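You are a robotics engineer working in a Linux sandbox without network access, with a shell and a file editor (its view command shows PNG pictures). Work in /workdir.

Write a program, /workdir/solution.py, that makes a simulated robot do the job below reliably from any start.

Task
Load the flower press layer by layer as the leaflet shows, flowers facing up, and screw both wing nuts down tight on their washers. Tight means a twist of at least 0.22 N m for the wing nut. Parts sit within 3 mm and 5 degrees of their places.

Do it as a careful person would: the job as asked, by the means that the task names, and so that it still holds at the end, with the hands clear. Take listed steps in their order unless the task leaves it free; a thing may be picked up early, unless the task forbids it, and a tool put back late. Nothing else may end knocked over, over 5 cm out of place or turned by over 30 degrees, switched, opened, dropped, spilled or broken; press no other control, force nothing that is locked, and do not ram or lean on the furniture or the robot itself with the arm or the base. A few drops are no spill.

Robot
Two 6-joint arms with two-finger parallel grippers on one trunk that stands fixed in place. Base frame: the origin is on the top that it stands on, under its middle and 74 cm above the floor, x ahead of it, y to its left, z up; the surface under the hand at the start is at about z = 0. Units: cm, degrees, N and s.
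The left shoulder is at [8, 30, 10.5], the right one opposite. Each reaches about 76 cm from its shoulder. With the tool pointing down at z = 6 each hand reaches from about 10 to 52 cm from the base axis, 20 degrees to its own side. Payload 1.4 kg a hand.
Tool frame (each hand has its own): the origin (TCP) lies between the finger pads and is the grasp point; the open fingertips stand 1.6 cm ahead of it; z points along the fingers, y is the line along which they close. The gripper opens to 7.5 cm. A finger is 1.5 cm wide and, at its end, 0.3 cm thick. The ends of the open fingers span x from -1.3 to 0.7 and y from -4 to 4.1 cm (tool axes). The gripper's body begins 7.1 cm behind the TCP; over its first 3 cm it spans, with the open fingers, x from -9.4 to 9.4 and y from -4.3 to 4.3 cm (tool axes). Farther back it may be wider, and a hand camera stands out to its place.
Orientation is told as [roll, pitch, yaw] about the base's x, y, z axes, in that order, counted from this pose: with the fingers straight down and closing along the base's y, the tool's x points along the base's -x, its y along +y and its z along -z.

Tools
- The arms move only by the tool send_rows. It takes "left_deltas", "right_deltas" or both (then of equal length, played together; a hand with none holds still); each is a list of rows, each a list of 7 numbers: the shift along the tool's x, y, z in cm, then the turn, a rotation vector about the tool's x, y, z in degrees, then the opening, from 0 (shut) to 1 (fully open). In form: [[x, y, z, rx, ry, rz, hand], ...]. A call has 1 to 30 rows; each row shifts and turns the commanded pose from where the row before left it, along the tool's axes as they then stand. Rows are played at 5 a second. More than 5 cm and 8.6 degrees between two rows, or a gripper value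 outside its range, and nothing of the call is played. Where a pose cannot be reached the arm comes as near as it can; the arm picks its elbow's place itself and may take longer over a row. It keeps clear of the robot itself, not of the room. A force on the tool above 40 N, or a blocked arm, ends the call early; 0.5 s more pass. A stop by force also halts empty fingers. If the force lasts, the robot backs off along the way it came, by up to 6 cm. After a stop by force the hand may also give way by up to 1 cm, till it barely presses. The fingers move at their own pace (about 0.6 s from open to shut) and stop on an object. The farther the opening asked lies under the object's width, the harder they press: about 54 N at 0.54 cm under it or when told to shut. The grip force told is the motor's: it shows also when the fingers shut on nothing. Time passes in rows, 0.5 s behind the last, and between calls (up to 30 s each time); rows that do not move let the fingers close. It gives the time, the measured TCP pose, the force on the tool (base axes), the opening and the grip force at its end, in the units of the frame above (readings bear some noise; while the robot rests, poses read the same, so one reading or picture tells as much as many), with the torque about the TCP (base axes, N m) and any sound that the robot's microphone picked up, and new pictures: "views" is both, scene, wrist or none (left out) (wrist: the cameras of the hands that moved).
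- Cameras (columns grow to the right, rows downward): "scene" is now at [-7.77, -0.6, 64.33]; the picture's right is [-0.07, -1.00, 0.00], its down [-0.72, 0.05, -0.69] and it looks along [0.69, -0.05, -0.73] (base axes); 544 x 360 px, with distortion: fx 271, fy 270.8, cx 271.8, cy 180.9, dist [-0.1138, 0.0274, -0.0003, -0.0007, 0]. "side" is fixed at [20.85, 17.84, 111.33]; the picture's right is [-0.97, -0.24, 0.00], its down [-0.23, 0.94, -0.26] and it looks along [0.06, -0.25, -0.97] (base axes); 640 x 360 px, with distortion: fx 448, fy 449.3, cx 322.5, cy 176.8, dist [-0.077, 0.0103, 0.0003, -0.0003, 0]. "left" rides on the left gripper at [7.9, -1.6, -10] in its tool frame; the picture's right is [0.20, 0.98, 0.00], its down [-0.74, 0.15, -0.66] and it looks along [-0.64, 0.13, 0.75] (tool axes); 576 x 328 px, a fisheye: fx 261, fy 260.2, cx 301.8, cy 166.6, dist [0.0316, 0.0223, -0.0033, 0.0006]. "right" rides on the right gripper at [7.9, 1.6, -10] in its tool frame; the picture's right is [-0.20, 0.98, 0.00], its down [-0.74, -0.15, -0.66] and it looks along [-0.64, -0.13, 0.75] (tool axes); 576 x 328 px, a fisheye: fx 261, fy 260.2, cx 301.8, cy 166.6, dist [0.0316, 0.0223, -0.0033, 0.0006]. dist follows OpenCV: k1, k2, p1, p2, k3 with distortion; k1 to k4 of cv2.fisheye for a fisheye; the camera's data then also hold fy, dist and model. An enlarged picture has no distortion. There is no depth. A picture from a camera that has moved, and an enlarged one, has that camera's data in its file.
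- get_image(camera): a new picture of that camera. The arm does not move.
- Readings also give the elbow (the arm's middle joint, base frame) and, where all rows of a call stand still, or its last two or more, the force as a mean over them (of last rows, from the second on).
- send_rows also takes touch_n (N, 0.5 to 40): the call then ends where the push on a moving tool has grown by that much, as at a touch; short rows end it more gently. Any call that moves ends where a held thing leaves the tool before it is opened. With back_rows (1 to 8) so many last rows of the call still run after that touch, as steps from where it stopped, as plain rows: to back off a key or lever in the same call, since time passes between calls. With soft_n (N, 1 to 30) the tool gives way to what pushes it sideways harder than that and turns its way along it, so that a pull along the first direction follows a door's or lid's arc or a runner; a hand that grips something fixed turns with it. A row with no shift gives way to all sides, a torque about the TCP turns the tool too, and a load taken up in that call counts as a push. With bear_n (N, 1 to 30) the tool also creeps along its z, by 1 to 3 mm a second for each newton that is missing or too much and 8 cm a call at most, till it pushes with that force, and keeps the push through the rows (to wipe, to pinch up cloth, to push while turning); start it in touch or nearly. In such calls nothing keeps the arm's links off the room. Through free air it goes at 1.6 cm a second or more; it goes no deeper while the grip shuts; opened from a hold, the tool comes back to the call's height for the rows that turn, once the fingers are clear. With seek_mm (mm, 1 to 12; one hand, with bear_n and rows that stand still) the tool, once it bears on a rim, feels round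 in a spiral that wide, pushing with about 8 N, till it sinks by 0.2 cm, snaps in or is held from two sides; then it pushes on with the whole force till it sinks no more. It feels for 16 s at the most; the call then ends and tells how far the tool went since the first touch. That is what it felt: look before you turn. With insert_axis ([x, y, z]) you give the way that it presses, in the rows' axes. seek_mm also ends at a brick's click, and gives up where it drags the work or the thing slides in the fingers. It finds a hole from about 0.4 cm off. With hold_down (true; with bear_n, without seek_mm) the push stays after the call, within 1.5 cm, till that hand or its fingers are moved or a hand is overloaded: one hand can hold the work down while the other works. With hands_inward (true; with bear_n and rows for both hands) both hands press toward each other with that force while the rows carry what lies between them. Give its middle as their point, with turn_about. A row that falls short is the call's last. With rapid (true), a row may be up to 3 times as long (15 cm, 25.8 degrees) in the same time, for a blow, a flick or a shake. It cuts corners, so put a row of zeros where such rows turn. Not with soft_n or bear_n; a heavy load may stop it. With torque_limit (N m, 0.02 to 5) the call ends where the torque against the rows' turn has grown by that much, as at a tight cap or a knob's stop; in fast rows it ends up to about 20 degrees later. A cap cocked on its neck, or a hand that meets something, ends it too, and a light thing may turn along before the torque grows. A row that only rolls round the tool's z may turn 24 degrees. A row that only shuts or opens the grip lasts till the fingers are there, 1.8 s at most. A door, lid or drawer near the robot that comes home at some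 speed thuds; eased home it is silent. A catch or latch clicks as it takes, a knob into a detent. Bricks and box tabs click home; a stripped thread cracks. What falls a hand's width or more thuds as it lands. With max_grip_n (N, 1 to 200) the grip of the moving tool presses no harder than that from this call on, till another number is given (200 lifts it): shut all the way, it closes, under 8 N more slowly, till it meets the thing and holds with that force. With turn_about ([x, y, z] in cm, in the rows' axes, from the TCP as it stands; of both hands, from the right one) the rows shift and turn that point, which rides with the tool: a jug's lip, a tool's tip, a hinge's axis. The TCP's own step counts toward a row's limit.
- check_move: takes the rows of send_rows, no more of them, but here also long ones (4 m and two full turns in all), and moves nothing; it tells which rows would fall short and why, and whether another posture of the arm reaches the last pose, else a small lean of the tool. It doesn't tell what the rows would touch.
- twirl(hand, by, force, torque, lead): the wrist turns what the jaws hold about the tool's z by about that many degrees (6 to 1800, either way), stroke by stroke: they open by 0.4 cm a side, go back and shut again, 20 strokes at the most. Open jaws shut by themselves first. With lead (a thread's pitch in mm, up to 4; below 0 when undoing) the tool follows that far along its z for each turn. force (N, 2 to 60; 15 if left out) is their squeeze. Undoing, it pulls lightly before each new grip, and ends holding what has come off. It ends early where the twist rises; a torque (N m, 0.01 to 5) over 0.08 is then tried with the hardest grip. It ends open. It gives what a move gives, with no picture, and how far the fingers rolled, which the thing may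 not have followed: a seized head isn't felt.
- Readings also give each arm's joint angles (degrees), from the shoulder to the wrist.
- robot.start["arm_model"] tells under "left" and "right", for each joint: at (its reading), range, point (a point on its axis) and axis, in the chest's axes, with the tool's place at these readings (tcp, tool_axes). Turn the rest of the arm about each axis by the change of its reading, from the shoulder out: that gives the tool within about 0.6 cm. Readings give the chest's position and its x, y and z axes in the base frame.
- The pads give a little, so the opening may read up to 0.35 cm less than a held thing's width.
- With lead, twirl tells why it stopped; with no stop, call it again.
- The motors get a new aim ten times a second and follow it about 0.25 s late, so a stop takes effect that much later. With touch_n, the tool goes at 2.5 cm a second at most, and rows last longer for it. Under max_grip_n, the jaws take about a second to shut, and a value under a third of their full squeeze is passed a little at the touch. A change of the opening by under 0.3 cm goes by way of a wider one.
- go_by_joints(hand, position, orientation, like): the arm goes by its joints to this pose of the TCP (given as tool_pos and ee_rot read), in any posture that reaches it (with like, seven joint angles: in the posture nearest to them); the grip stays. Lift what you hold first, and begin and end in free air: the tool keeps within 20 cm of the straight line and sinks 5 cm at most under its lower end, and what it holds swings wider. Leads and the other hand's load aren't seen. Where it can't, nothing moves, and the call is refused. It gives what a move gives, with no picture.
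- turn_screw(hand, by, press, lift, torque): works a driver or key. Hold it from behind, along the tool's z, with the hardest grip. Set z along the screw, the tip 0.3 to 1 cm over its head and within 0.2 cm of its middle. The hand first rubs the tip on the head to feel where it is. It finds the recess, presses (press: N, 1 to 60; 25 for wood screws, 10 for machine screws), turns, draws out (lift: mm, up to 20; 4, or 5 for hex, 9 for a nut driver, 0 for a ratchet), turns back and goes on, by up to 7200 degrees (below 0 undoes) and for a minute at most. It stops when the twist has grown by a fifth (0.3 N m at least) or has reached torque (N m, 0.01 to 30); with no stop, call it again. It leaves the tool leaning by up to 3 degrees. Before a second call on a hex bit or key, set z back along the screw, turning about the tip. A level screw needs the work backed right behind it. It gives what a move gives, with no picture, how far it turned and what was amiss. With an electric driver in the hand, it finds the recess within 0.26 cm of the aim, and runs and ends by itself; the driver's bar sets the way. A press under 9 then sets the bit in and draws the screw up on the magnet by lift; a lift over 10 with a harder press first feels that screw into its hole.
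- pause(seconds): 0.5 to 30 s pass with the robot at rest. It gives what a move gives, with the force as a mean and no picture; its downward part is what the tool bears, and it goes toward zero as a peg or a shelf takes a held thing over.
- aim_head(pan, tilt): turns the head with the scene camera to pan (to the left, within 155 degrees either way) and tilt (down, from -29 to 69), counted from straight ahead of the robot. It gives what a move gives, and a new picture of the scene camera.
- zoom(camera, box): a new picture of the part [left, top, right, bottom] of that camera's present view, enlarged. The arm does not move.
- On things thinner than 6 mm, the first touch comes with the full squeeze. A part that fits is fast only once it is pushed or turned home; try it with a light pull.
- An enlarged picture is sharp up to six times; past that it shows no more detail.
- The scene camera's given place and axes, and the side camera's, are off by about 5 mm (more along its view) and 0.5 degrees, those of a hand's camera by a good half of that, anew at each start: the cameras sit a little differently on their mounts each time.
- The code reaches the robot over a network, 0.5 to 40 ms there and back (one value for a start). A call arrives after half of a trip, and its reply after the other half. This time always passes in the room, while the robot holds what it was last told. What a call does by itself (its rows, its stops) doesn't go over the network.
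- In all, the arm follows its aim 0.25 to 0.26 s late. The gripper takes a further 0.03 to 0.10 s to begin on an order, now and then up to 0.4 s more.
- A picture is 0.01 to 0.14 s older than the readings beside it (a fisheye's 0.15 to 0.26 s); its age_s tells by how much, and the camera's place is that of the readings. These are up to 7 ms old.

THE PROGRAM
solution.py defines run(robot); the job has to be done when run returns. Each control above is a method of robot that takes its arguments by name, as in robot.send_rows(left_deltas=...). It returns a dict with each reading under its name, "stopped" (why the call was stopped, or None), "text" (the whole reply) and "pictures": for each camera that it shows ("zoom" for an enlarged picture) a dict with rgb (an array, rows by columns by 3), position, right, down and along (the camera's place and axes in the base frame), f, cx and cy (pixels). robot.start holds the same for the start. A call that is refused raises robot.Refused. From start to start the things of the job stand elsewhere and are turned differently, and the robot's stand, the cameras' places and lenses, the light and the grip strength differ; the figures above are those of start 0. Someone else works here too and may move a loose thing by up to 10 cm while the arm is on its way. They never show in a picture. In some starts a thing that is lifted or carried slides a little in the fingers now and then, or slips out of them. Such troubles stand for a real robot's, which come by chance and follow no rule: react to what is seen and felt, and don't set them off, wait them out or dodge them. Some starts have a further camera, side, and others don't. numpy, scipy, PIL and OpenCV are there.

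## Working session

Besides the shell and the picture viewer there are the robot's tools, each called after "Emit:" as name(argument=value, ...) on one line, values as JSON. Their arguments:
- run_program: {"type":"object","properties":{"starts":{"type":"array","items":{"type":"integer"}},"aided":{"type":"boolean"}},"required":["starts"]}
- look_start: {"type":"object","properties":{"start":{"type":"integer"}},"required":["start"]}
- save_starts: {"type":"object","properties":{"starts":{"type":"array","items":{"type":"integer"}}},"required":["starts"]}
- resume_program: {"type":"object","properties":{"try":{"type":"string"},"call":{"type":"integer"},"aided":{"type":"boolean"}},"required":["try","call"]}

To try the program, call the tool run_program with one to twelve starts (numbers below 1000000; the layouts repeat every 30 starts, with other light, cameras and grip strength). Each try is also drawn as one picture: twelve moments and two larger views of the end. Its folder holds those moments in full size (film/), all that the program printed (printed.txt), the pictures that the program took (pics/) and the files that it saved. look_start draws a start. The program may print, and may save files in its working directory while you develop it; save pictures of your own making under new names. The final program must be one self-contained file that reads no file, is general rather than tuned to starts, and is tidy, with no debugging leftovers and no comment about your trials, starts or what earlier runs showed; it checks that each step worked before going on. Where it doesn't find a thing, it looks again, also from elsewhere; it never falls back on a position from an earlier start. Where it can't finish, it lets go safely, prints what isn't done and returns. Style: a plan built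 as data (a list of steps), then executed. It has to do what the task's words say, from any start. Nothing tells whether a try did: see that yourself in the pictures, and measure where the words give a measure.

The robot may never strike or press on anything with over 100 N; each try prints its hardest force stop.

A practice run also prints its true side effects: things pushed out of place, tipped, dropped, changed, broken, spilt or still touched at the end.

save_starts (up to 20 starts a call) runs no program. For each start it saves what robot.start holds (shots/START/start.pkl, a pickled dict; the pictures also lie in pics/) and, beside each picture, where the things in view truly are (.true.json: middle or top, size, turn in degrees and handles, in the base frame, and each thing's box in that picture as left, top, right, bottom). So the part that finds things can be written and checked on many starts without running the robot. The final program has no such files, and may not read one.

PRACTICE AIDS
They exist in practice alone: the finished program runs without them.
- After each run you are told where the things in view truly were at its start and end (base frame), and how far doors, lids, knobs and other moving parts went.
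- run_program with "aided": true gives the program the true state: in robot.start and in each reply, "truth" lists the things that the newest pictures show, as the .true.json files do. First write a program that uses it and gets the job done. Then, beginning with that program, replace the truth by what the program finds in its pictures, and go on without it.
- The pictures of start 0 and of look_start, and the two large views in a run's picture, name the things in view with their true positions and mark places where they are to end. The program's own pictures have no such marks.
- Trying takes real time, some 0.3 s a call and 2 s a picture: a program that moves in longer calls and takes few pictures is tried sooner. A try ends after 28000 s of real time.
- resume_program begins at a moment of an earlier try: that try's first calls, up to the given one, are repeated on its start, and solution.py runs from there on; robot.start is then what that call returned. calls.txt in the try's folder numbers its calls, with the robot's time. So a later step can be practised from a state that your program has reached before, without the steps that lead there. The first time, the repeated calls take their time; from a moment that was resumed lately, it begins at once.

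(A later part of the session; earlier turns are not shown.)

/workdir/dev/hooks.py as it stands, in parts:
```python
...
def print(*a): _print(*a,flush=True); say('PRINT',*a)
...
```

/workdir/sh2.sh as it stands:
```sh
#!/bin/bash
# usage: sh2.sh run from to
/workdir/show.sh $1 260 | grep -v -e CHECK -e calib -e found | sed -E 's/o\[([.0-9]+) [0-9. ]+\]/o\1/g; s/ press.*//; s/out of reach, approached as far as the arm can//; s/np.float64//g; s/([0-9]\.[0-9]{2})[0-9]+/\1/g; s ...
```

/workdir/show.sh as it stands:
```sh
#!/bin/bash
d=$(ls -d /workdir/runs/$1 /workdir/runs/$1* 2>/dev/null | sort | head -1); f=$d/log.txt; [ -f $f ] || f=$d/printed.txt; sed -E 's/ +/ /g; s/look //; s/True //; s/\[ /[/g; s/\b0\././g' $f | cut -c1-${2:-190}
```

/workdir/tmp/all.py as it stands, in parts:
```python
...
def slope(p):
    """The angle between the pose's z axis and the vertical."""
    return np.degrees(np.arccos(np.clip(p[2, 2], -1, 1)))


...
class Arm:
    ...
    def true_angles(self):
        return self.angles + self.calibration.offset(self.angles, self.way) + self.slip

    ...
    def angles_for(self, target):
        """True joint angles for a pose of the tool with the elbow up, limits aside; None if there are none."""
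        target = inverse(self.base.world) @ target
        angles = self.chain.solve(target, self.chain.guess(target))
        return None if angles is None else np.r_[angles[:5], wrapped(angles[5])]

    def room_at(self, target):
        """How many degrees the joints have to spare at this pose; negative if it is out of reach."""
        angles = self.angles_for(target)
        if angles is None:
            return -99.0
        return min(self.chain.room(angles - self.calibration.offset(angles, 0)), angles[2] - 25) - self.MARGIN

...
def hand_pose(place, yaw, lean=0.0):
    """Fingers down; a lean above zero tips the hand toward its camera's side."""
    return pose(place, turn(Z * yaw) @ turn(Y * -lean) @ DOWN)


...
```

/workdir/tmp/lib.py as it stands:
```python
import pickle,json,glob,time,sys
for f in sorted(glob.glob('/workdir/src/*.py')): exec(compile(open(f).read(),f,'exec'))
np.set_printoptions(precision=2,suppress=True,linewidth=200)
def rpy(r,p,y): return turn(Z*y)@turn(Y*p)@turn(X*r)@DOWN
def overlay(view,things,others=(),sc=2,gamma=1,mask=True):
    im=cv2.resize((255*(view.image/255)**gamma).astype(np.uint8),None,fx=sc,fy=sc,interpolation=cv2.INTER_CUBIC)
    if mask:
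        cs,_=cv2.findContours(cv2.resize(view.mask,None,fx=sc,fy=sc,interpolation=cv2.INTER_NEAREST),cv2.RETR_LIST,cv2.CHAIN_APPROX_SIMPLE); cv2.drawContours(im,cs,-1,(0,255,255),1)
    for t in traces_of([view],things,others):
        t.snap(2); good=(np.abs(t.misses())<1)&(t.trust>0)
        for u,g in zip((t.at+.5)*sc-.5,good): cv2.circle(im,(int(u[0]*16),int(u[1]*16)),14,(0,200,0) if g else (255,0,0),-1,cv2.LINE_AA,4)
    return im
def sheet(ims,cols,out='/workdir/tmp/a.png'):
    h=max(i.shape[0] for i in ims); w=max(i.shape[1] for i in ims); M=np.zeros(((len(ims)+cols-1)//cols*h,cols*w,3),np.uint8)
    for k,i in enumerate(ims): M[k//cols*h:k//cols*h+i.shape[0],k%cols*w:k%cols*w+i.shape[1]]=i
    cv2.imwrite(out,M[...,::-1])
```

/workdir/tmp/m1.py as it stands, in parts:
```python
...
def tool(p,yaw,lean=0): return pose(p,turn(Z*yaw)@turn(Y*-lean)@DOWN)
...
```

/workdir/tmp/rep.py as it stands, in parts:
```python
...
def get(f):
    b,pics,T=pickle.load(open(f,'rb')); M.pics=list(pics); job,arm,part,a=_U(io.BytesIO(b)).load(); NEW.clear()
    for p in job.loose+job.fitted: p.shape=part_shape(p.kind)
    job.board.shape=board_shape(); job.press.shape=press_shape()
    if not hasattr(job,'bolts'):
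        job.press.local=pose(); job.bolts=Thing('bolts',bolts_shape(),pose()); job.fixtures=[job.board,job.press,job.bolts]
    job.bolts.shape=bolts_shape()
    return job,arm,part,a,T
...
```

```bash
cd /workdir; grep -n "STEP" runs/035_start45/log.txt | tail -2;  ./sh2.sh 035_start45 425 466 | cut -c1-220; ./sh2.sh 035_start45 500 530 | cut -c1-200;  cd tmp; cat > k1.py <<'E'
exec(open('/workdir/tmp/rep.py').read())
for f in sorted(glob.glob('/workdir/runs/035_start45/look04[5-9]*.pkl')):
    job,arm,part,a,T=get(f); print(f[-8:-4],arm.side,'ang',arm.angles,'aim',arm.aim,'off',arm.true_angles()-arm.angles,arm.in_step,'lean',round(180-slope(arm.tool.local),1))
print(arm.chain.limits.T)
for a in job.arms:
    for z in (10,10.5,13): print(a.side,z,a.angles_for(hand_pose([0,-7.3,z],0)),a.room_at(hand_pose([0,-7.3,z],0)))
E
python3 k1.py
```

```text
144:[307] STEP screw_on nut clock 512.0 380.8
200:[425] STEP screw_on nut clock 806.1 380.8
[425] l nut o.89 m0.69 o.75 tool [.1 -.13 -. .05 .05 -.12] part [.09 7.32 7.58] tilt 1.03 bolt [.13 -.92] err [-. . -.04]
[425] STEP screw_on nut clock 806.1 380.8
[429] grasp r [-24.26 -4.54 2.25] lean 0 j[82. 24. 99. 57. 90. -42.] w 3.94 gap 5.74 askew .23 t 1197
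[433] r nut o.41 o.81 m0.91 tool [.43 -1.61 -.2 -.13 -.68 -.15] part [-24.32 .74 .01] tilt .83 bolt err [-.1 -.06 -.01]
[434] grasp r [-24.3 .74 2.26] lean 0 j[83. 34. 83. 63. 90. -44.] w 3.94 gap 5.74 askew .83 t 1207
[438] r nut o.46 o.8 m0.85 tool [-.08 -.49 -.34 -.18 -.28 -.13] part [-24.29 .78 .] tilt .05 bolt err [-.09 -.02 -.02]
[442] r nut o.95 m0.86 tool [.01 -.04 -.02 .07 .15 .1] part [-24.29 .7 .] tilt .03 bolt err [-.09 -.1 -.02]
[443] mv r [-24.22 .77 2.35] -233 F [-.2 .4 1.7] T -.02 gap 5.76
[444] grip (0, 30) 3.88 25.9
[449] r nut o.81 m0.92 o.75 tool [.29 .06 -.11 .42 .2 -.2] part [.3 -7.26 10.11] tilt 1.92 bolt [.24 1.61] err [.08 -.09 -.01]
[454] r nut o.79 m0.88 o.77 tool [.01 -.02 .04 -.05 -.09 -.09] part [.07 -7.31 8.97] tilt .26 bolt [.05 .47] err [.07 -.11 -.05]
[455] mv r [.01 -7.27 10.53] -227 F [4.2 3.7 3.1] T -.02 gap 3.88
[458] r nut o.8 m0.88 o.76 tool [.06 -.02 -.05 .22 .26 .06] part [.08 -7.39 8.26] tilt .46 bolt [.09 -.24] err [.08 -.1 -.06]
[459] STOPPED send_rows stopped in row 7 (right hand): the torque grew by the amount asked; the commanded pose is now the measured one
[459] mv r [.22 -7.09 10.69] -255 F [1. 3.5 5.4] T -.06 gap 3.84
[460] grip ((5.43),) 5.44 .2
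[466] r nut o.81 m0.83 o.73 tool [.16 .07 .16 .23 -.26 -.14] part [.08 -7.4 8.35] tilt .06 bolt [.11 -.15] err [-.02 -.2 .13]
[501] r nut o.84 m0.76 o.74 tool [-.12 -.23 -.21 -.07 .36 -.06] part [.02 -7.41 8.37] tilt .44 bolt [.09 -.13] err [.03 -.1 .15]
[505] r nut o.71 o.71 m0.77 o.75 tool [-.23 -.16 -.08 -. -.17 -.09] part [.02 -7.33 8.23] tilt .44 bolt [.01 -.27] err [.03 -.03 .01]
[506] PRINT screw_on nut: the right arm did not get through
[507] TEXT right hand : row 1 (row 1: joint 4 at its end (1 is at the shoulder); short by .8 cm and 2.0 degrees)
[509] PRINT screw_on nut: the right arm did not get through
[520] r nut o.81 m0.77 o.72 tool [-.02 -.02 .03 -.11 .18 -.04] part [-.06 -7.42 8.4] tilt .42 bolt [.13 -.1] err [-.05 -.12 .17]
[524] r nut o.74 o.74 m0.77 o.76 tool [-.05 -.07 -.02 .05 -.09 -.1] part [.03 -7.33 8.24] tilt .6 bolt [.02 -.26] err [.04 -.03 .02]
[525] PRINT screw_on nut: the right arm did not get through
[526] TEXT right hand : row 1 (row 1: joint 4 at its end (1 is at the shoulder); short by .6 cm and 2.0 degrees)
[528] PRINT screw_on nut: the right arm did not get through
0454 right ang [ 50.44  37.61  55.75  83.15  88.48 -83.56] aim [ 50.16  36.31  55.52  83.19  88.29 -82.55] off [-1.74  4.41 -5.71  5.95  1.04 -1.08] True lean 1.3
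0458 right ang [ 50.84  37.13  58.16  81.24  88.69 -83.37] aim [ 51.4   35.85  58.83  80.35  89.52 -82.44] off [-2.1   4.28 -5.55  5.93  1.02 -0.99] True lean 1.2
0466 right ang [ 50.09  39.7   47.98  84.61  88.84 -62.28] aim [ 50.62  41.1   46.69  86.7   89.76 -61.52] off [-1.87  4.37 -5.98  6.12  1.14 -0.87] True lean 3.2
0474 right ang [ 49.36  42.48  49.46  84.09  88.59 -55.82] aim [ 49.05  43.68  50.08  83.63  87.85 -55.32] off [-1.53  4.71 -7.03  6.51  1.35 -0.81] True lean 0.2
0478 right ang [ 49.52  42.53  49.23  83.97  88.65 -56.14] aim [ 49.15  43.78  50.09  83.29  87.76 -55.41] off [-1.6   4.66 -7.11  6.76  1.47 -0.77] True lean 0.1
0485 right ang [42.   45.87 36.36 82.92 91.07 16.92] aim [42.   45.87 36.36 82.92 91.07 16.92] off [-1.32  4.96 -7.35  6.8   1.7  -0.76] False lean 10.8
[[-148.  -88.    2.  -88.    2. -118.]
 [ 173.  118.  175.   88.  178.  118.]]
left 10 [39.83 53.44 32.27 94.29 90.   40.11] -9.187913978311926
left 10.5 [39.83 54.68 28.73 96.6  90.   40.11] -11.495750430254802
left 13 None -99.0
right 10 [39.4  51.72 35.51 92.77 90.   39.12] -0.6852558858456348
right 10.5 [39.4  52.66 32.56 94.78 90.   39.12] -2.7352708572826856
right 13 None -99.0
```

```bash
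cd /workdir; ./show.sh 035_start79 300 | grep "press \[" | awk '{k=substr($1,2)+0} k>=225 && k<=640' | sed -E 's/^(\[[0-9]+\]) (. [a-z]+).*(part \[[^]]*\]).*(err .*)/\1 \2 \3 \4/' | awk 'NR%3==0' | cut -c1-120; python3 -c "
import cv2,numpy as np
ims=[cv2.imread(f'runs/035_start79/o{n:04d}_nut.jpg') for n in (599,603)]; print([i.shape for i in ims])
m=np.vstack([i[:,-1120:] for i in ims]); cv2.imwrite('tmp/a.png',cv2.resize(m,None,fx=1.25,fy=1.25,interpolation=cv2.INTER_CUBIC))"
```

```text
[237] r washer part [.23 7.29 7.66] err [.12 -.11 -.19] press [.11 .02 -.24]
[264] r washer part [.18 -7.34 8.92] err [.08 -.03 -.03] press [.08 .02 -.3 ]
[281] r washer part [.02 -7.35 7.33] err [.02 -.05 -.02] press [.07 -. -.32]
[309] r nut part [-.01 7.38 8.37] err [.1 .08 .05] press [.01 -.03 -.13]
[359] r nut part [.07 7.25 7.97] err [.08 .05 .05] press [.01 -.03 -.13]
[468] r nut part [-21.85 -4.45 4.33] err [.04 .06 .02] press [.01 -.03 -.13]
[503] r nut part [-7. -13.08 5.71] err [-.12 -.01 .01] press [.02 -.07 -.11]
[542] r nut part [.12 -7.27 9.89] err [.13 .15 .06] press [-.02 -.09 -.24]
[557] r nut part [-.15 -7.27 8.97] err [.05 .13 .14] press [-.03 -.09 -.26]
[570] r nut part [-.1 -7.47 8.92] err [.1 .02 .1 ] press [-.02 -.03 -.25]
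[583] r nut part [-.07 -7.49 8.59] err [.03 .01 .06] press [-.05 -.04 -.34]
[599] r nut part [-.13 -7.27 8.91] err [.07 .04 .08] press [-.1 -.02 -.48]
[612] r nut part [-.13 -7.25 9. ] err [.07 .05 .08] press [-.09 .04 -.46]
[627] r nut part [-.15 -7.23 8.99] err [.05 .07 .07] press [-.09 .01 -.48]
[(576, 1696, 3), (576, 1696, 3)]
```

View /workdir/tmp/a.png

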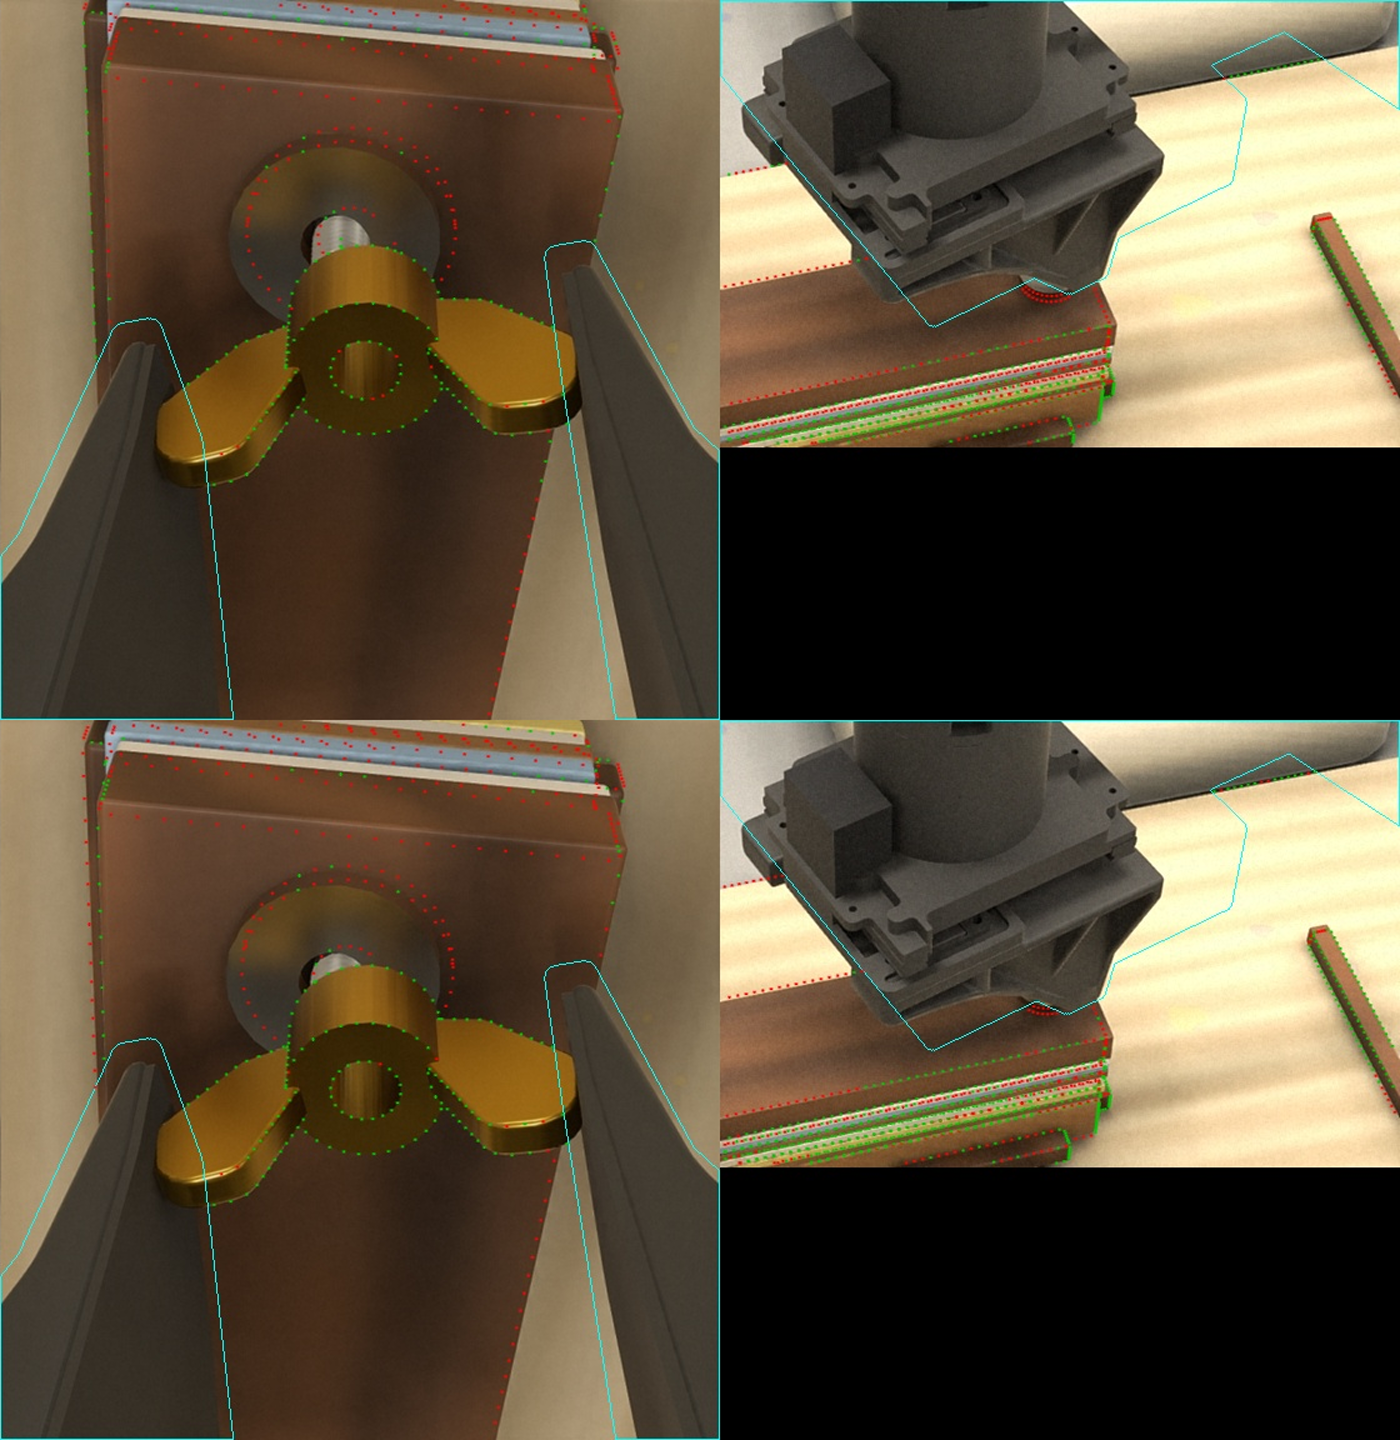

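```bash
cd /workdir && wc -l src/*.py && cat build.sh && cat src/d_kin.py
```

```text
  118 src/a_base.py
  189 src/b_shapes.py
  201 src/c_vision.py
  314 src/d_kin.py
  242 src/e_find.py
  273 src/f_place.py
  255 src/g_job.py
  366 src/h_job.py
 1958 total
#!/bin/bash
# build.sh full [run call]
cd /workdir && cat src/*.py dev/hooks.py dev/$1.py > solution.py
if [ -n "$2" ]; then echo "RESUME=('$2',$3)" >> solution.py; else echo "RESUME=None" >> solution.py; fi
python3 -c "import ast;ast.parse(open('solution.py').read())"

# ---------------------------------------------------------------- arms

JOINTS = [0, 1, 3, 4, 5, 6]


def read_pose(reply, side):
    roll, pitch, yaw = reply[side + "_ee_rot"]
    return pose(reply[side + "_tool_pos"], turn(Z * yaw) @ turn(Y * pitch) @ turn(X * roll) @ DOWN)


class Chain:
    """The arm's kinematics in the robot's base frame."""

    def __init__(self, model, chest):
        self.home, self.limits = np.array(model["at"])[JOINTS], np.array(model["range"])[JOINTS]
        self.points, self.axes = np.array(model["point"])[JOINTS] + chest, unit(np.array(model["axis"])[JOINTS])
        self.tool = pose(np.array(model["tcp"]) + chest, squared(np.array(model["tool_axes"]).T))

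    def links(self, angles):
        """The tool's pose, and a point on each joint's axis with that axis."""
        rotation, shift, points, axes = np.eye(3), np.zeros(3), [], []
        for axis, point, angle in zip(self.axes, self.points, angles - self.home):
            points.append(rotation @ point + shift)
            axes.append(rotation @ axis)
            rotation = rotation @ turn(axis * angle)
            shift = points[-1] - rotation @ point
        return pose(shift, rotation) @ self.tool, np.array(points), np.array(axes)

    def forward(self, angles):
        return self.links(angles)[0]

    def jacobian(self, angles):
        tool, points, axes = self.links(angles)
        return tool, np.vstack([np.radians(np.cross(axes, tool[:3, 3] - points)).T, axes.T])

    def solve(self, target, angles):
        """Joint angles near the given ones that reach the pose, limits aside; None if there are none."""
        for _ in range(30):
            tool, jacobian = self.jacobian(angles)
            miss = step_to(target, tool)
            if np.abs(miss).max() < 1e-3:
                return angles
            step = np.linalg.solve(jacobian.T @ jacobian + 1e-4 * np.eye(6), jacobian.T @ miss)
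            angles = angles + step * min(1, 25 / np.abs(step).max())
        return None

    def guess(self, target):
        """A posture with the elbow up that faces the pose and is rolled like it."""
        wrist = carry(target, [-4.5, 0, -16]) - self.points[0]
        angles = np.array([heading(wrist) * np.sign(self.axes[0, 2]), 25, 85, 65, 90, 0])
        tool, _, axes = self.links(angles)
        angles[5] = wrapped(heading(target[:3, 1]) - heading(tool[:3, 1])) * np.sign(axes[5, 2])
        return angles

    def room(self, angles):
        """The least distance of a joint from its limit."""
        return np.minimum(angles - self.limits[:, 0], self.limits[:, 1] - angles).min()


class Calibration:
    """Learns from the hand camera's fixes how far the true joint angles lie from those read."""
    PLAY = np.array([0.25, 0.03, 0.03, 0.06, 0.12, 0.1])

    def __init__(self):
        self.angles, self.ways, self.errors, self.gains = (np.zeros((0, 6)) for _ in range(4))

    def likeness(self, angles, way):
        apart = ((angles - self.angles) * [1, 1, 1, 1, 1, 0.4]) ** 2
        smooth = 9 + 0.5 * np.exp(-apart.sum(1) / 5000) + 0.03 * np.exp(-apart.sum(1) / 300)
        return smooth[:, None] + (0.5 * self.PLAY) ** 2 * way * self.ways

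    def add(self, angles, way, true_angles):
        self.angles, self.ways = np.vstack([self.angles, angles]), np.vstack([self.ways, way])
        self.errors = np.vstack([self.errors, true_angles - angles + self.PLAY * way])
        likeness = np.array([self.likeness(a, w) for a, w in zip(self.angles, self.ways)])
        noise = 0.01 * np.eye(len(self.angles))
        self.gains = np.array([np.linalg.solve(likeness[..., j] + noise, self.errors[:, j]) for j in range(6)]).T

    def offset(self, angles, way):
        return (self.likeness(angles, way) * self.gains).sum(0) - self.PLAY * way


class Arm:
    """Moves one hand through poses on the board, making up for its joints' friction and play."""
    LAG = np.array([[-0.5, -1.6, -0.7, -1.0, -0.75, -0.65], [0.45, 1.05, 0.55, 0.7, 0.6, 0.6]])
    RUN_UP = np.array([0.8, 0.7, 0.7, 0.7, 1.2, 1.2])
    MARGIN = 2.5

    def __init__(self, robot, side, base):
        self.robot, self.side, self.base = robot, side, base
        self.sign = 1 if side == "left" else -1
        self.chain = Chain(robot.start["arm_model"][side], np.array(robot.start["chest position"]))
        self.calibration = Calibration()
        self.lag, self.way, self.slip = self.LAG.copy(), np.zeros(6), np.zeros(6)
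        self.tool = Frame(pose())
        mount = inverse(read_pose(robot.start, side)) @ camera_pose(robot.start["pictures"][side])
        self.camera = Frame(mount, self.tool)
        self.first_view = View(robot.start["pictures"][side], self.camera)
        self.opening, self.in_step, self.lost_hold = 1.0, False, False
        self.take(robot.start)
        self.aim, self.commanded = self.angles, read_pose(robot.start, side)

    def take(self, reply):
        self.reply, self.gap = reply, reply[self.side + "_finger_gap"]
        rounded = np.array(reply[self.side + "_joint angles"])[JOINTS]
        angles = self.chain.solve(read_pose(reply, self.side), rounded)
        self.angles = rounded if angles is None else angles
        self.tool.local = self.base.world @ self.chain.forward(self.true_angles())

    @property
    def shoulder(self):
        return carry(self.base.world, self.chain.points[0])

    def bearing(self, point):
        return heading(point - self.shoulder)

    def true_angles(self):
        return self.angles + self.calibration.offset(self.angles, self.way) + self.slip

    def fix(self, seen, learn):
        """Takes the tool's pose as the camera has measured it."""
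        angles = self.chain.solve(inverse(self.base.world) @ seen, self.true_angles())
        if angles is not None:
            if learn:
                self.calibration.add(self.angles, self.way, angles)
            self.slip = angles - self.angles - self.calibration.offset(self.angles, self.way)
        self.tool.local = seen

    def angles_for(self, target):
        """True joint angles for a pose of the tool with the elbow up, limits aside; None if there are none."""
        target = inverse(self.base.world) @ target
        angles = self.chain.solve(target, self.chain.guess(target))
        return None if angles is None else np.r_[angles[:5], wrapped(angles[5])]

    def room_at(self, target):
        """How many degrees the joints have to spare at this pose; negative if it is out of reach."""
        angles = self.angles_for(target)
        if angles is None:
            return -99.0
        return min(self.chain.room(angles - self.calibration.offset(angles, 0)), angles[2] - 25) - self.MARGIN

    def nearest_angles(self, target, near=None):
        """Angles that bring the tool to the pose's place, leaning it where a joint is at its limit."""
        if near is None and (near := self.angles_for(target)) is None:
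            near = self.true_angles()
        target = inverse(self.base.world) @ target
        limits = self.chain.limits + self.calibration.offset(near, 0)[:, None] + [self.MARGIN, -self.MARGIN]
        limits[2, 0] = 15
        angles = np.clip(near, *limits.T)
        weight = np.diag([1, 1, 1, 0.02, 0.02, 0.004]) @ np.kron(np.eye(2), target[:3, :3].T)
        for _ in range(15):
            tool, jacobian = self.chain.jacobian(angles)
            step = optimize.lsq_linear(weight @ jacobian, weight @ step_to(target, tool),
                                       np.clip(limits.T - angles, -10, 10), method="bvls").x
            angles = angles + step
            if np.abs(step).max() < 1e-3:
                break
        if length(self.chain.forward(angles)[:3, 3] - target[:3, 3]) > 1:
            raise Trouble(f"the {self.side} arm cannot reach far enough")
        return angles

    def path(self, targets, pace):
        """True joint angles along straight lines through the poses, about `pace` cm apart."""
        path, start, angles = [], self.tool.local, self.true_angles()
        for target in targets:
            first, last = angles, self.nearest_angles(target)
            shift = target[:3, 3] - start[:3, 3]
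            swing = max(np.abs(last - first)[[0, 5]].max(), length(step_to(target, start)[3:]))
            count = int(np.ceil(max(length(shift) / pace, swing / min(7, 5 * pace), 1e-6)))
            shares = np.arange(1, count + 1) / count
            if count > 2:
                shares = np.r_[0.4 / count, shares[:-1], 1 - 0.3 / count, 1]
            for share in shares:
                axes = (self.base.world @ self.chain.forward(first + (last - first) * share))[:3, :3]
                angles = self.nearest_angles(pose(start[:3, 3] + shift * share, axes), angles)
                path.append(angles)
            start = target
        return path

    def move(self, *targets, pace=2.0):
        return self.follow(self.path(targets, pace))

    def touch(self, target, pace=2.0, **options):
        """A move that may meet something. It may roll the hand, but not swing it."""
        if slope(inverse(target) @ self.tool.local) > 15 or length(step_to(target, self.tool.local)[:2]) > 5:
            raise Trouble(f"the {self.side} hand is not lined up")
        return self.follow(self.path([target], pace), False, **options)

    def follow(self, path, free=True, wait=4, **options):
        """Plays true joint angles. In free air, the friction that shows at the end is remembered."""
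        far, aims = self.true_angles(), []
        way, start_way = self.way.copy(), self.way.copy()
        moved = np.zeros(6, bool)
        self.slip = self.slip * np.exp(-length(path[-1] - far) ** 2 / 600)
        for angles in path:
            back = ((angles - far) * way <= 0) & (np.abs(angles - far) > 0.08)
            way = np.where(back, np.sign(angles - far), way)
            ahead = (angles - far) * way > 0
            far, moved = np.where(ahead, angles, far), moved | ahead
            wanted = far - self.slip - self.calibration.offset(far - self.calibration.offset(far, way), way)
            lag = np.where(way > 0, self.lag[1], np.where(way < 0, self.lag[0], 0))
            aims.append(np.clip(wanted + lag * np.where(way == start_way, 1, 0.9), *(self.chain.limits.T + [[0.3], [-0.3]])))
        self.way = way
        reply = self.send(aims + aims[-1:] * wait, **options)
        if free and np.abs(self.aim - self.angles).max() > 3.5:
            self.lose_step()
        elif free and not reply["stopped"]:
            for j in np.nonzero(moved)[0]:
                row = int(way[j] > 0)
                mean = (self.lag[row, j] + self.aim[j] - self.angles[j]) / 2
                self.lag[row, j] = np.clip(mean, self.LAG[row, j] - 0.8, self.LAG[row, j] + 0.8)
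        return reply

    def send(self, aims, **options):
        rows = []
        for aim in aims:
            whole = inverse(self.commanded) @ self.chain.forward(aim)
            count = int(np.ceil(max(length(whole[:3, 3]) / 4.5, length(turn_of(whole[:3, :3])) / 8.2, 1e-6)))
            for i in range(1, count + 1):
                reached = self.chain.forward(self.aim + (aim - self.aim) * i / count)
                row = inverse(self.commanded) @ reached
                rows.append([*map(float, row[:3, 3]), *map(float, turn_of(row[:3, :3])), self.opening])
                self.commanded = reached
            self.aim = aim
        for first in range(0, len(rows), 30):
            self.take(self.robot.send_rows(**{self.side + "_deltas": rows[first:first + 30]}, **options))
            self.lost_hold |= "left the tool" in (self.reply["stopped"] or "")
            if self.reply["stopped"] or "would meet" in self.reply["text"]:
                self.lose_step()
                break
        return self.reply

    def lose_step(self):
        """After a stop the command is only known to lie near the reading."""
        self.aim, self.commanded, self.in_step = self.angles, self.chain.forward(self.angles), False

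    def regain_step(self):
        """Makes the commanded pose known again. To be called in free air."""
        if self.in_step:
            return
        aim = np.clip(self.angles, *(self.chain.limits.T + [[0.5], [-0.5]]))
        target = self.chain.forward(aim)
        axes = target[:3, :3] @ DOWN
        angles = np.degrees([np.arctan2(axes[2, 1], axes[2, 2]), -np.arcsin(axes[2, 0]), np.arctan2(axes[1, 0], axes[0, 0])])
        try:
            self.take(self.robot.go_by_joints(hand=self.side, position=target[:3, 3].tolist(), orientation=angles.tolist(),
                                              like=np.insert(aim, 2, 0).tolist()))
        except self.robot.Refused:
            return
        self.aim, self.commanded, self.in_step = aim, target, True

    def may_go(self, targets, margin):
        """Asks the robot whether its own body is in the way through the poses, or within some degrees of the last."""
        try:
            path = self.path(targets, 6)
        except Trouble:
            return False
        path = [path[round(i)] for i in np.linspace(0, len(path) - 1, min(len(path), 18))]
        path += list(path[-1] + margin * np.vstack([np.eye(6), -np.eye(6)]))
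        poses = [self.commanded] + [self.chain.forward(a - self.calibration.offset(a, 0)) for a in path]
        rows = [[*map(float, step[:3, 3]), *map(float, turn_of(step[:3, :3])), self.opening]
                for step in (inverse(a) @ b for a, b in zip(poses, poses[1:]))]
        return "would meet" not in self.robot.check_move(**{self.side + "_deltas": rows})["text"]

    def approach(self, target, within):
        """Comes down on a pose until the readings put the tool there. Joints stick in short moves, so each takes a run-up."""
        for _ in range(5):
            goal = self.nearest_angles(target)
            rise = self.nearest_angles(shifted(target, Z), goal) - goal
            back = 1.5 * rise + np.where(rise < -0.05, -1, 1) * self.RUN_UP
            self.follow([goal + back * share for share in (1, 1, 1, 0.5, 0)])
            miss = step_to(self.base.world @ self.chain.forward(goal), self.tool.local)
            if length(miss * [1, 1, 0.3, 0.05, 0.05, 0.1]) < within or not self.in_step:
                return
        if length(miss[:2]) > 0.35:
            self.lose_step()

    def ease(self):
        """Takes the twist off the last joint."""
        self.send([np.r_[self.aim[:5], self.angles[5]]] * 3)

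    def grip(self, gap, force=None):
        """Opens or shuts the fingers to a gap in cm."""
        self.opening, self.lost_hold = float(np.clip(gap / 7.5, 0, 1)), False
        self.send([self.aim] * 3, **({} if force is None else {"max_grip_n": force}))

    def view(self, picture=None):
        """A new picture of the hand's camera, with the hand itself masked."""
        view = View(picture or self.robot.get_image(camera=self.side)["pictures"][self.side], self.camera)
        for hull in Fingers(self.gap).hulls() + HAND_BODY:
            view.hide(hull, self.tool, max(2, int(view.focal[0] / 130)))
        return view

    def close_view(self, point, half):
        """An enlarged picture of the hand's camera around a point."""
        edges = np.clip(self.first_view.pixels(point), half, self.first_view.size - half) + [[-half], [half]]
        return self.view(self.robot.zoom(camera=self.side, box=edges.ravel().astype(int).tolist())["pictures"]["zoom"])

    def hulls(self):
        """Convex lumps, as points on the board, that together enclose the arm."""
        _, joints, _ = self.chain.links(self.true_angles())
        joints = list(carry(self.base.world, joints[[0, 1, 2, 3]])) + [carry(self.tool.local, [-4.5, 0, z]) for z in (-18, -11)]
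        ball = 4.6 * unit(grid((1, 1), (1, 1), (1, 1)))
        lumps = [np.vstack([a + ball, b + ball]) for a, b in zip(joints, joints[1:])]
        return lumps + [carry(self.tool.local, hull) for hull in hand_shape(round(self.gap, 1)).solids]

    def find_mount(self):
        """Measures where the camera sits on the hand from how it sees the open fingers."""
        view, fingers = self.first_view, Thing("fingers", Fingers(self.gap), pose(), self.tool)
        expected = {self.camera: self.camera.local}
        search([view], [fingers], self.camera, grid((0.9, 0.1), (0.7, 0.1), 0, 0, 0, 0))
        return fit([view], [fingers], {self.camera: [0.3] * 3 + [0.2] * 3}, reaches=(6, 5, 4, 3, 2, 2), expected=expected)[fingers][0]
```

```bash
cd /workdir && cat src/f_place.py
```

```text
# ---------------------------------------------------------------- the workplace as it is seen

TRAVEL_Z = 13.0
PRESS_PLAY = np.array([0.13, 0.13, 0, 0, 0, 0.5])
SEARCH_AREA = (np.array([-8, 0, 3.0]), (24, 48))


def hand_pose(place, yaw, lean=0.0):
    """Fingers down; a lean above zero tips the hand toward its camera's side."""
    return pose(place, turn(Z * yaw) @ turn(Y * -lean) @ DOWN)


def at_height(p, z):
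    return shifted(p, Z * (z - p[2, 3]))


def overall(agreements):
    shares, amounts = np.array(list(agreements.values())).T
    return shares @ amounts / (amounts.sum() + 1e-9), amounts.sum()


class Workplace:
    """Keeps track of the board, the press, the parts and the hands."""

    def __init__(self, robot):
        self.robot = robot
        self.base = Frame(pose([-35, 0, 0]))
        self.head = Frame(pose(), self.base)
        self.board, self.press = Thing("board", board_shape(), pose()), Thing("press", press_shape(), pose())
        self.bolts = Thing("bolts", bolts_shape(), pose())
        self.fixtures = [self.board, self.press, self.bolts]
        self.backdrop = Thing("backdrop", Shape([np.vstack([box((15, -60, 0), (40, 60, 6.5)), box((30, -60, 0), (40, 60, 28))])], (), 2), pose())
        self.arms = [Arm(robot, side, self.base) for side in ("left", "right")]
        self.loose, self.fitted, self.board_colours = [], [], {}
        self.take_head_picture(robot.start["pictures"]["scene"])

    @property
    def things(self):
        return self.fixtures + self.loose + self.fitted

    @property
    def stack(self):
        return [part for part in self.fitted if part.shape.radius > 5]

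    def things_but(self, part):
        return [thing for thing in self.things if thing is not part]

    def held_by(self, arm):
        return next((part for part in self.loose if part.parent is arm.tool), None)

    def clearance(self, thing, ignored=()):
        """How far a thing keeps from the table and from all other things."""
        gaps = [gap_between(thing, other) for other in self.things + [self.backdrop] if other not in ignored]
        return min(gaps + [carry(thing.world, thing.shape.corners)[:, 2].min()])

    def hand_clearance(self, tool, gap, part=None):
        return self.clearance(Thing("hand", hand_shape(round(gap, 1)), tool), [part])

    def body_clearance(self, tool):
        return self.clearance(Thing("hand", hand_shape(), tool), self.loose)

    def press_clearance(self, tool, gap):
        """How far the hand keeps from the press, also if the fingers should shut."""
        hands = [Thing("hand", hand_shape(round(width, 1)), tool) for width in (gap, gap / 2, 0)]
        return min(gap_between(hand, thing) for hand in hands for thing in [self.press, self.bolts] + self.fitted)

    # ---- pictures

    def balanced(self, view):
        """Gives the view the colour that the bare board has in its camera."""
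        points = grid((16, 1), (37, 1), 0) + [-3, 0, BOARD_TOP + 0.05]
        points = points[view.shows(view.pixels(points))]
        for thing in self.things:
            into = inverse(thing.world)
            points = points[~thing.shape.hides(carry(into, points), carry(into, view.frame.place))]
        if len(points) > 100:
            self.board_colours[view.frame] = np.median(view.sample(view.pixels(points)), 0)
        view.board_colour = self.board_colours.get(view.frame, view.board_colour)
        return view

    def take_head_picture(self, picture):
        self.head.local = camera_pose(picture)
        self.head_whole = self.masked(picture)

    def masked(self, picture):
        view = View(picture, self.head)
        for arm in self.arms:
            for hull in arm.hulls():
                view.hide(hull, margin=max(1, int(view.focal[0] / 400)))
        return view

    def head_view(self, points):
        """An enlarged picture of the head's camera that holds the points."""
        size, at = self.head_whole.size, self.head_whole.pixels(points)
        half = size / 2 * np.clip((np.ptp(at, axis=0) / size).max() * 1.08, 1 / 6, 1)
        edges = np.clip((at.min(0) + at.max(0)) / 2, half, size - half) + [-half, half]
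        picture = self.robot.zoom(camera="scene", box=edges.round().astype(int).ravel().tolist())["pictures"]["zoom"]
        return self.balanced(self.masked(picture))

    # ---- the board and the cameras

    def spot_board(self):
        """Finds the board in the head's whole picture. Returns how well it and the press show there."""
        view, trial = self.head_whole, Frame(pose())
        view.frame = Frame(self.head.local)
        top = TopView([view], [35, 0, BOARD_TOP], (35, 70), 1.5)
        warmth = top.tones[..., 1] - top.tones[..., 2]
        wood = np.clip((warmth - np.percentile(warmth[top.seen_by == 0], 20)) / 0.1 - 1, -1, 1) * (top.seen_by == 0)
        trial.local = at_height(top.match(wood, outside_board, 48, np.arange(-20, 21, 2))[1], 0)
        things = [Thing(t.kind, t.shape, pose(), trial) for t in self.fixtures]
        search([view], things, trial, grid((3, 0.5), (4, 1), 0, 0, 0, (3, 1)), things, 1.2)
        search([view], things[1:], trial, grid((0.9, 0.3), (7, 0.3), 0, 0, 0, 0), things, 1.0)
        search([view], things, trial, grid((0.9, 0.3), (0.6, 0.3), 0, 0, 0, (4, 0.5)), things, 1.0)
        quality = fit([view], things, {trial: [2, 2, 0, 0, 0, 2]}, things, (3, 2, 2))[things[1]][0]
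        view.frame, self.base.local = self.head, inverse(trial.local)
        for arm in self.arms:
            arm.take(arm.reply)
        return quality

    def aim_head(self, point):
        ray = carry(inverse(self.base.local), point) - self.head.local[:3, 3]
        tilt = np.degrees(np.arctan2(-ray[2], length(ray[:2])))
        self.take_head_picture(self.robot.aim_head(pan=float(heading(ray)), tilt=float(min(tilt, 68)))["pictures"]["scene"])

    def overview(self):
        """Two enlarged pictures of the board and the table in front of it."""
        return [self.head_view(box((-29, -3 * s, 0), (14, 43 * s, 3))) for s in (1, -1)]

    def locate_head(self, views):
        """Measures the head's place from the board. Returns how well the press shows."""
        things = self.fixtures
        search(views, things, self.head, grid((1, 0.25), (1, 0.25), (1.5, 0.5), 0, 0, 0), things, 2)
        return fit(views, things, {self.head: [1, 1, 1, 0.7, 0.7, 0.7]}, things, (5, 4, 3, 2, 2, 2))[self.press][0]

    def landmarks(self, arm):
        """The board, the press, the top of its stack, and the strips that lie about."""
        strips = [part for part in self.loose if part.shape.radius > 5 and part.parent is not arm.tool]
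        return self.fixtures + self.stack[-1:] + strips

    def locate_hand(self, arm):
        """Measures where the hand is from a picture of its camera, which it returns."""
        view, marks, others, expected = arm.view(), self.landmarks(arm), self.things, arm.tool.local
        practised = len(arm.calibration.angles) > 0
        quality, amount = 0, 0
        if practised:
            quality, amount = overall(fit([view], marks, {arm.tool: [0.4] * 3 + [1] * 3}, others, (10, 7, 5, 3, 2, 2)))
        if quality < 0.75:
            first, arm.tool.local = arm.tool.local, expected
            view.frame = Frame(arm.camera.world)
            for size in (0.5, 0.3) if practised else (1, 1, 0.5):
                search([view], marks, view.frame, size * grid(0, 0, 0, (7.2, 1.2), (7.2, 1.2), (8.4, 1.2)), others, 3)
                search([view], marks, view.frame, size * grid((2, 0.5), (2, 0.5), (1.5, 0.5), 0, 0, 0), others, 2.5)
            arm.tool.local, view.frame = view.frame.local @ inverse(arm.camera.local), arm.camera
            second = overall(fit([view], marks, {arm.tool: [1] * 3 + [2] * 3}, others, (12, 9, 7, 5, 3, 2, 2)))
            if second[0] > quality + 0.05:
                quality, amount = second
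            else:
                arm.tool.local = first
        if quality > (0.45 if practised else 0.55):
            arm.fix(arm.tool.local, amount > 300 and quality > 0.55)
        else:
            arm.tool.local = expected
        return self.balanced(view)

    # ---- the parts

    def screen(self, view, kind, sought=None):
        """Masks what might be taken for a part of this kind: the known ones, and for nuts all that is yellow."""
        stack = self.stack
        for thing in self.things:
            if thing.kind in (kind, "yellow sheet" if kind == "nut" else kind) and thing not in stack[:-1] + [sought]:
                view.hide(thing.shape.corners, thing)
        if kind == "nut" and stack:
            corners = box((-HALF_WIDTH, -HALF_LENGTH, BASE_TOP), carry(stack[-1].world, stack[-1].shape.corners).max(0))
            for axis in (0, 1):
                face = corners[corners[:, axis] * view.frame.place[axis] > 0]
                if abs(view.frame.place[axis]) > abs(face[0, axis]):
                    view.hide(face)

    def find_parts(self, views, wanted):
        """Adds the parts that the views show, until there are so many of each kind."""
        for kind in sorted(set(wanted), key=lambda name: (name == "nut", name == "washer", name)):
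            count = wanted.count(kind) - sum(part.kind == kind for part in self.loose)
            if count <= 0:
                continue
            masks = [view.mask.copy() for view in views]
            for view in views:
                self.screen(view, kind)
            if kind != "nut":
                self.loose += find_flat_parts(views, kind, count, self.things, SEARCH_AREA)
            for nut in find_nuts(views, count + 4, self.things, SEARCH_AREA) if kind == "nut" else []:
                if count > 0 and self.confirm_nut(nut, views[0].frame):
                    self.loose.append(nut)
                    count -= 1
            for view, mask in zip(views, masks):
                view.mask, view.maps = mask, {}

    def confirm_nut(self, nut, camera):
        """Measures a nut in an enlarged picture. Returns whether it is there."""
        arm = next((arm for arm in self.arms if arm.camera is camera), None)
        view = self.balanced(arm.close_view(nut.middle, 60)) if arm else self.head_view(nut.middle + box([-3] * 3, [3] * 3))
        self.screen(view, "nut", nut)
        score = match_nut([view], nut, list({*self.things, nut}), True)
        others = self.things_but(nut)
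        come_to_rest(nut, view.frame.place, [thing for thing in others if thing.kind != "nut"])
        return score > 0.5 and all(length(t.middle - nut.middle) > 1.5 for t in others if t.kind == "nut")

    def follow_part(self, views, part):
        """Fits a part that should be near its known pose; a held nut stays between the pads. Returns whether it is there."""
        if part.kind == "nut":
            close = [view for view in views if view.model is None]
            start, pinched = part.local, carry(inverse(part.local), Z)
            for any_way, enough in ((False, 0.64), (True, 0.5)):
                part.local = start
                if match_nut(close, part, self.things, any_way) > enough:
                    if part.parent is None or length(carry(part.local, pinched) - Z) < 1:
                        return True
            return False
        spreads = [0.3, 0.3, 0.1, 0.5, 0.5, 2] if part.parent is None else [0.2] * 3 + [2] * 3
        return pin_down(views, part, self.things, spreads) > 0.45

    def anchor(self, arm, nut, views, earlier):
        """Corrects the hand's place by a lying nut, which the head may have seen earlier, for where little of the board shows."""
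        nut.attach(arm.tool)
        if earlier is not None:
            ray, miss = unit(earlier - self.head.place), earlier - nut.middle
            miss -= ray * (ray @ miss)
            if length(miss) < 2.5:
                arm.tool.local = shifted(arm.tool.local, miss)
                fit(views, self.landmarks(arm), {arm.tool: [0.1, 0.1, 0.4, 0.7, 0.7, 0.7]}, self.things, (9, 7, 5, 3, 2, 2))
        gap = afloat(nut, 0, self.things_but(nut))
        arm.fix(shifted(arm.tool.local, -Z * gap * (abs(gap) < 0.8)), False)
        nut.attach(None)

    def refine(self, arm, part, views):
        """Fits the hand and a part to all views at once. Returns a score for how well everything agrees."""
        marks = [mark for mark in self.landmarks(arm) if mark not in (part, self.bolts)]
        free = {arm.tool: [0.1] * 3 + [0.6] * 3, part: [0.2] * 3 + [2] * 3}
        agreements = fit(views, marks + [part], free, self.things, (5, 4, 3, 2, 2))
        return 2 * overall(agreements)[0] + agreements[part][0]

    def measure_bolts(self, views):
        fit(views, [self.bolts], {self.bolts: [0.05, 0.05, 0, 0, 0, 0.25]}, self.things, (8, 6, 4, 3, 2))
        self.bolts.local = nudged(pose(), np.clip(step_to(self.bolts.local, pose()), -PRESS_PLAY, PRESS_PLAY))

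    def look_at(self, arm, part, with_head=False, earlier=None):
        """Measures the hand and a part, and with the head also the bolts. Returns whether the part is where it was.

        A held strip screens the board from the hand's camera, so the hand is then also placed by the head's view.
        """
        views, small = [self.locate_hand(arm)], part.shape.radius < 5
        if small:
            views.append(self.balanced(arm.close_view(part.middle, 60)))
        if with_head:
            views.append(self.head_view(part.middle + box(*np.outer([-1, 1], [3, 3, 3] if small else [4, 10, 3]))))
        screened = with_head and not small and part.parent is arm.tool
        start, outcomes = (arm.tool.local, part.local), []
        for by_head in (False, True) if screened else (False,):
            arm.tool.local, part.local = start
            if self.follow_part(views[:1] if by_head else views, part):
                if by_head:
                    search(views[1:], [part], arm.tool, grid((0.6, 0.05), (0.3, 0.1), 0, 0, 0, 0), self.things, 1)
                if part.kind == "nut" and not with_head:
                    self.anchor(arm, part, views, earlier)
                score = self.refine(arm, part, views) if with_head else 0
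                outcomes.append((score, arm.tool.local, part.local))
        _, arm.tool.local, part.local = max(outcomes, key=lambda outcome: outcome[0], default=(0, *start))
        if outcomes and with_head:
            arm.fix(arm.tool.local, False)
            if not screened:
                self.measure_bolts(views[-2:])
        return bool(outcomes)
```

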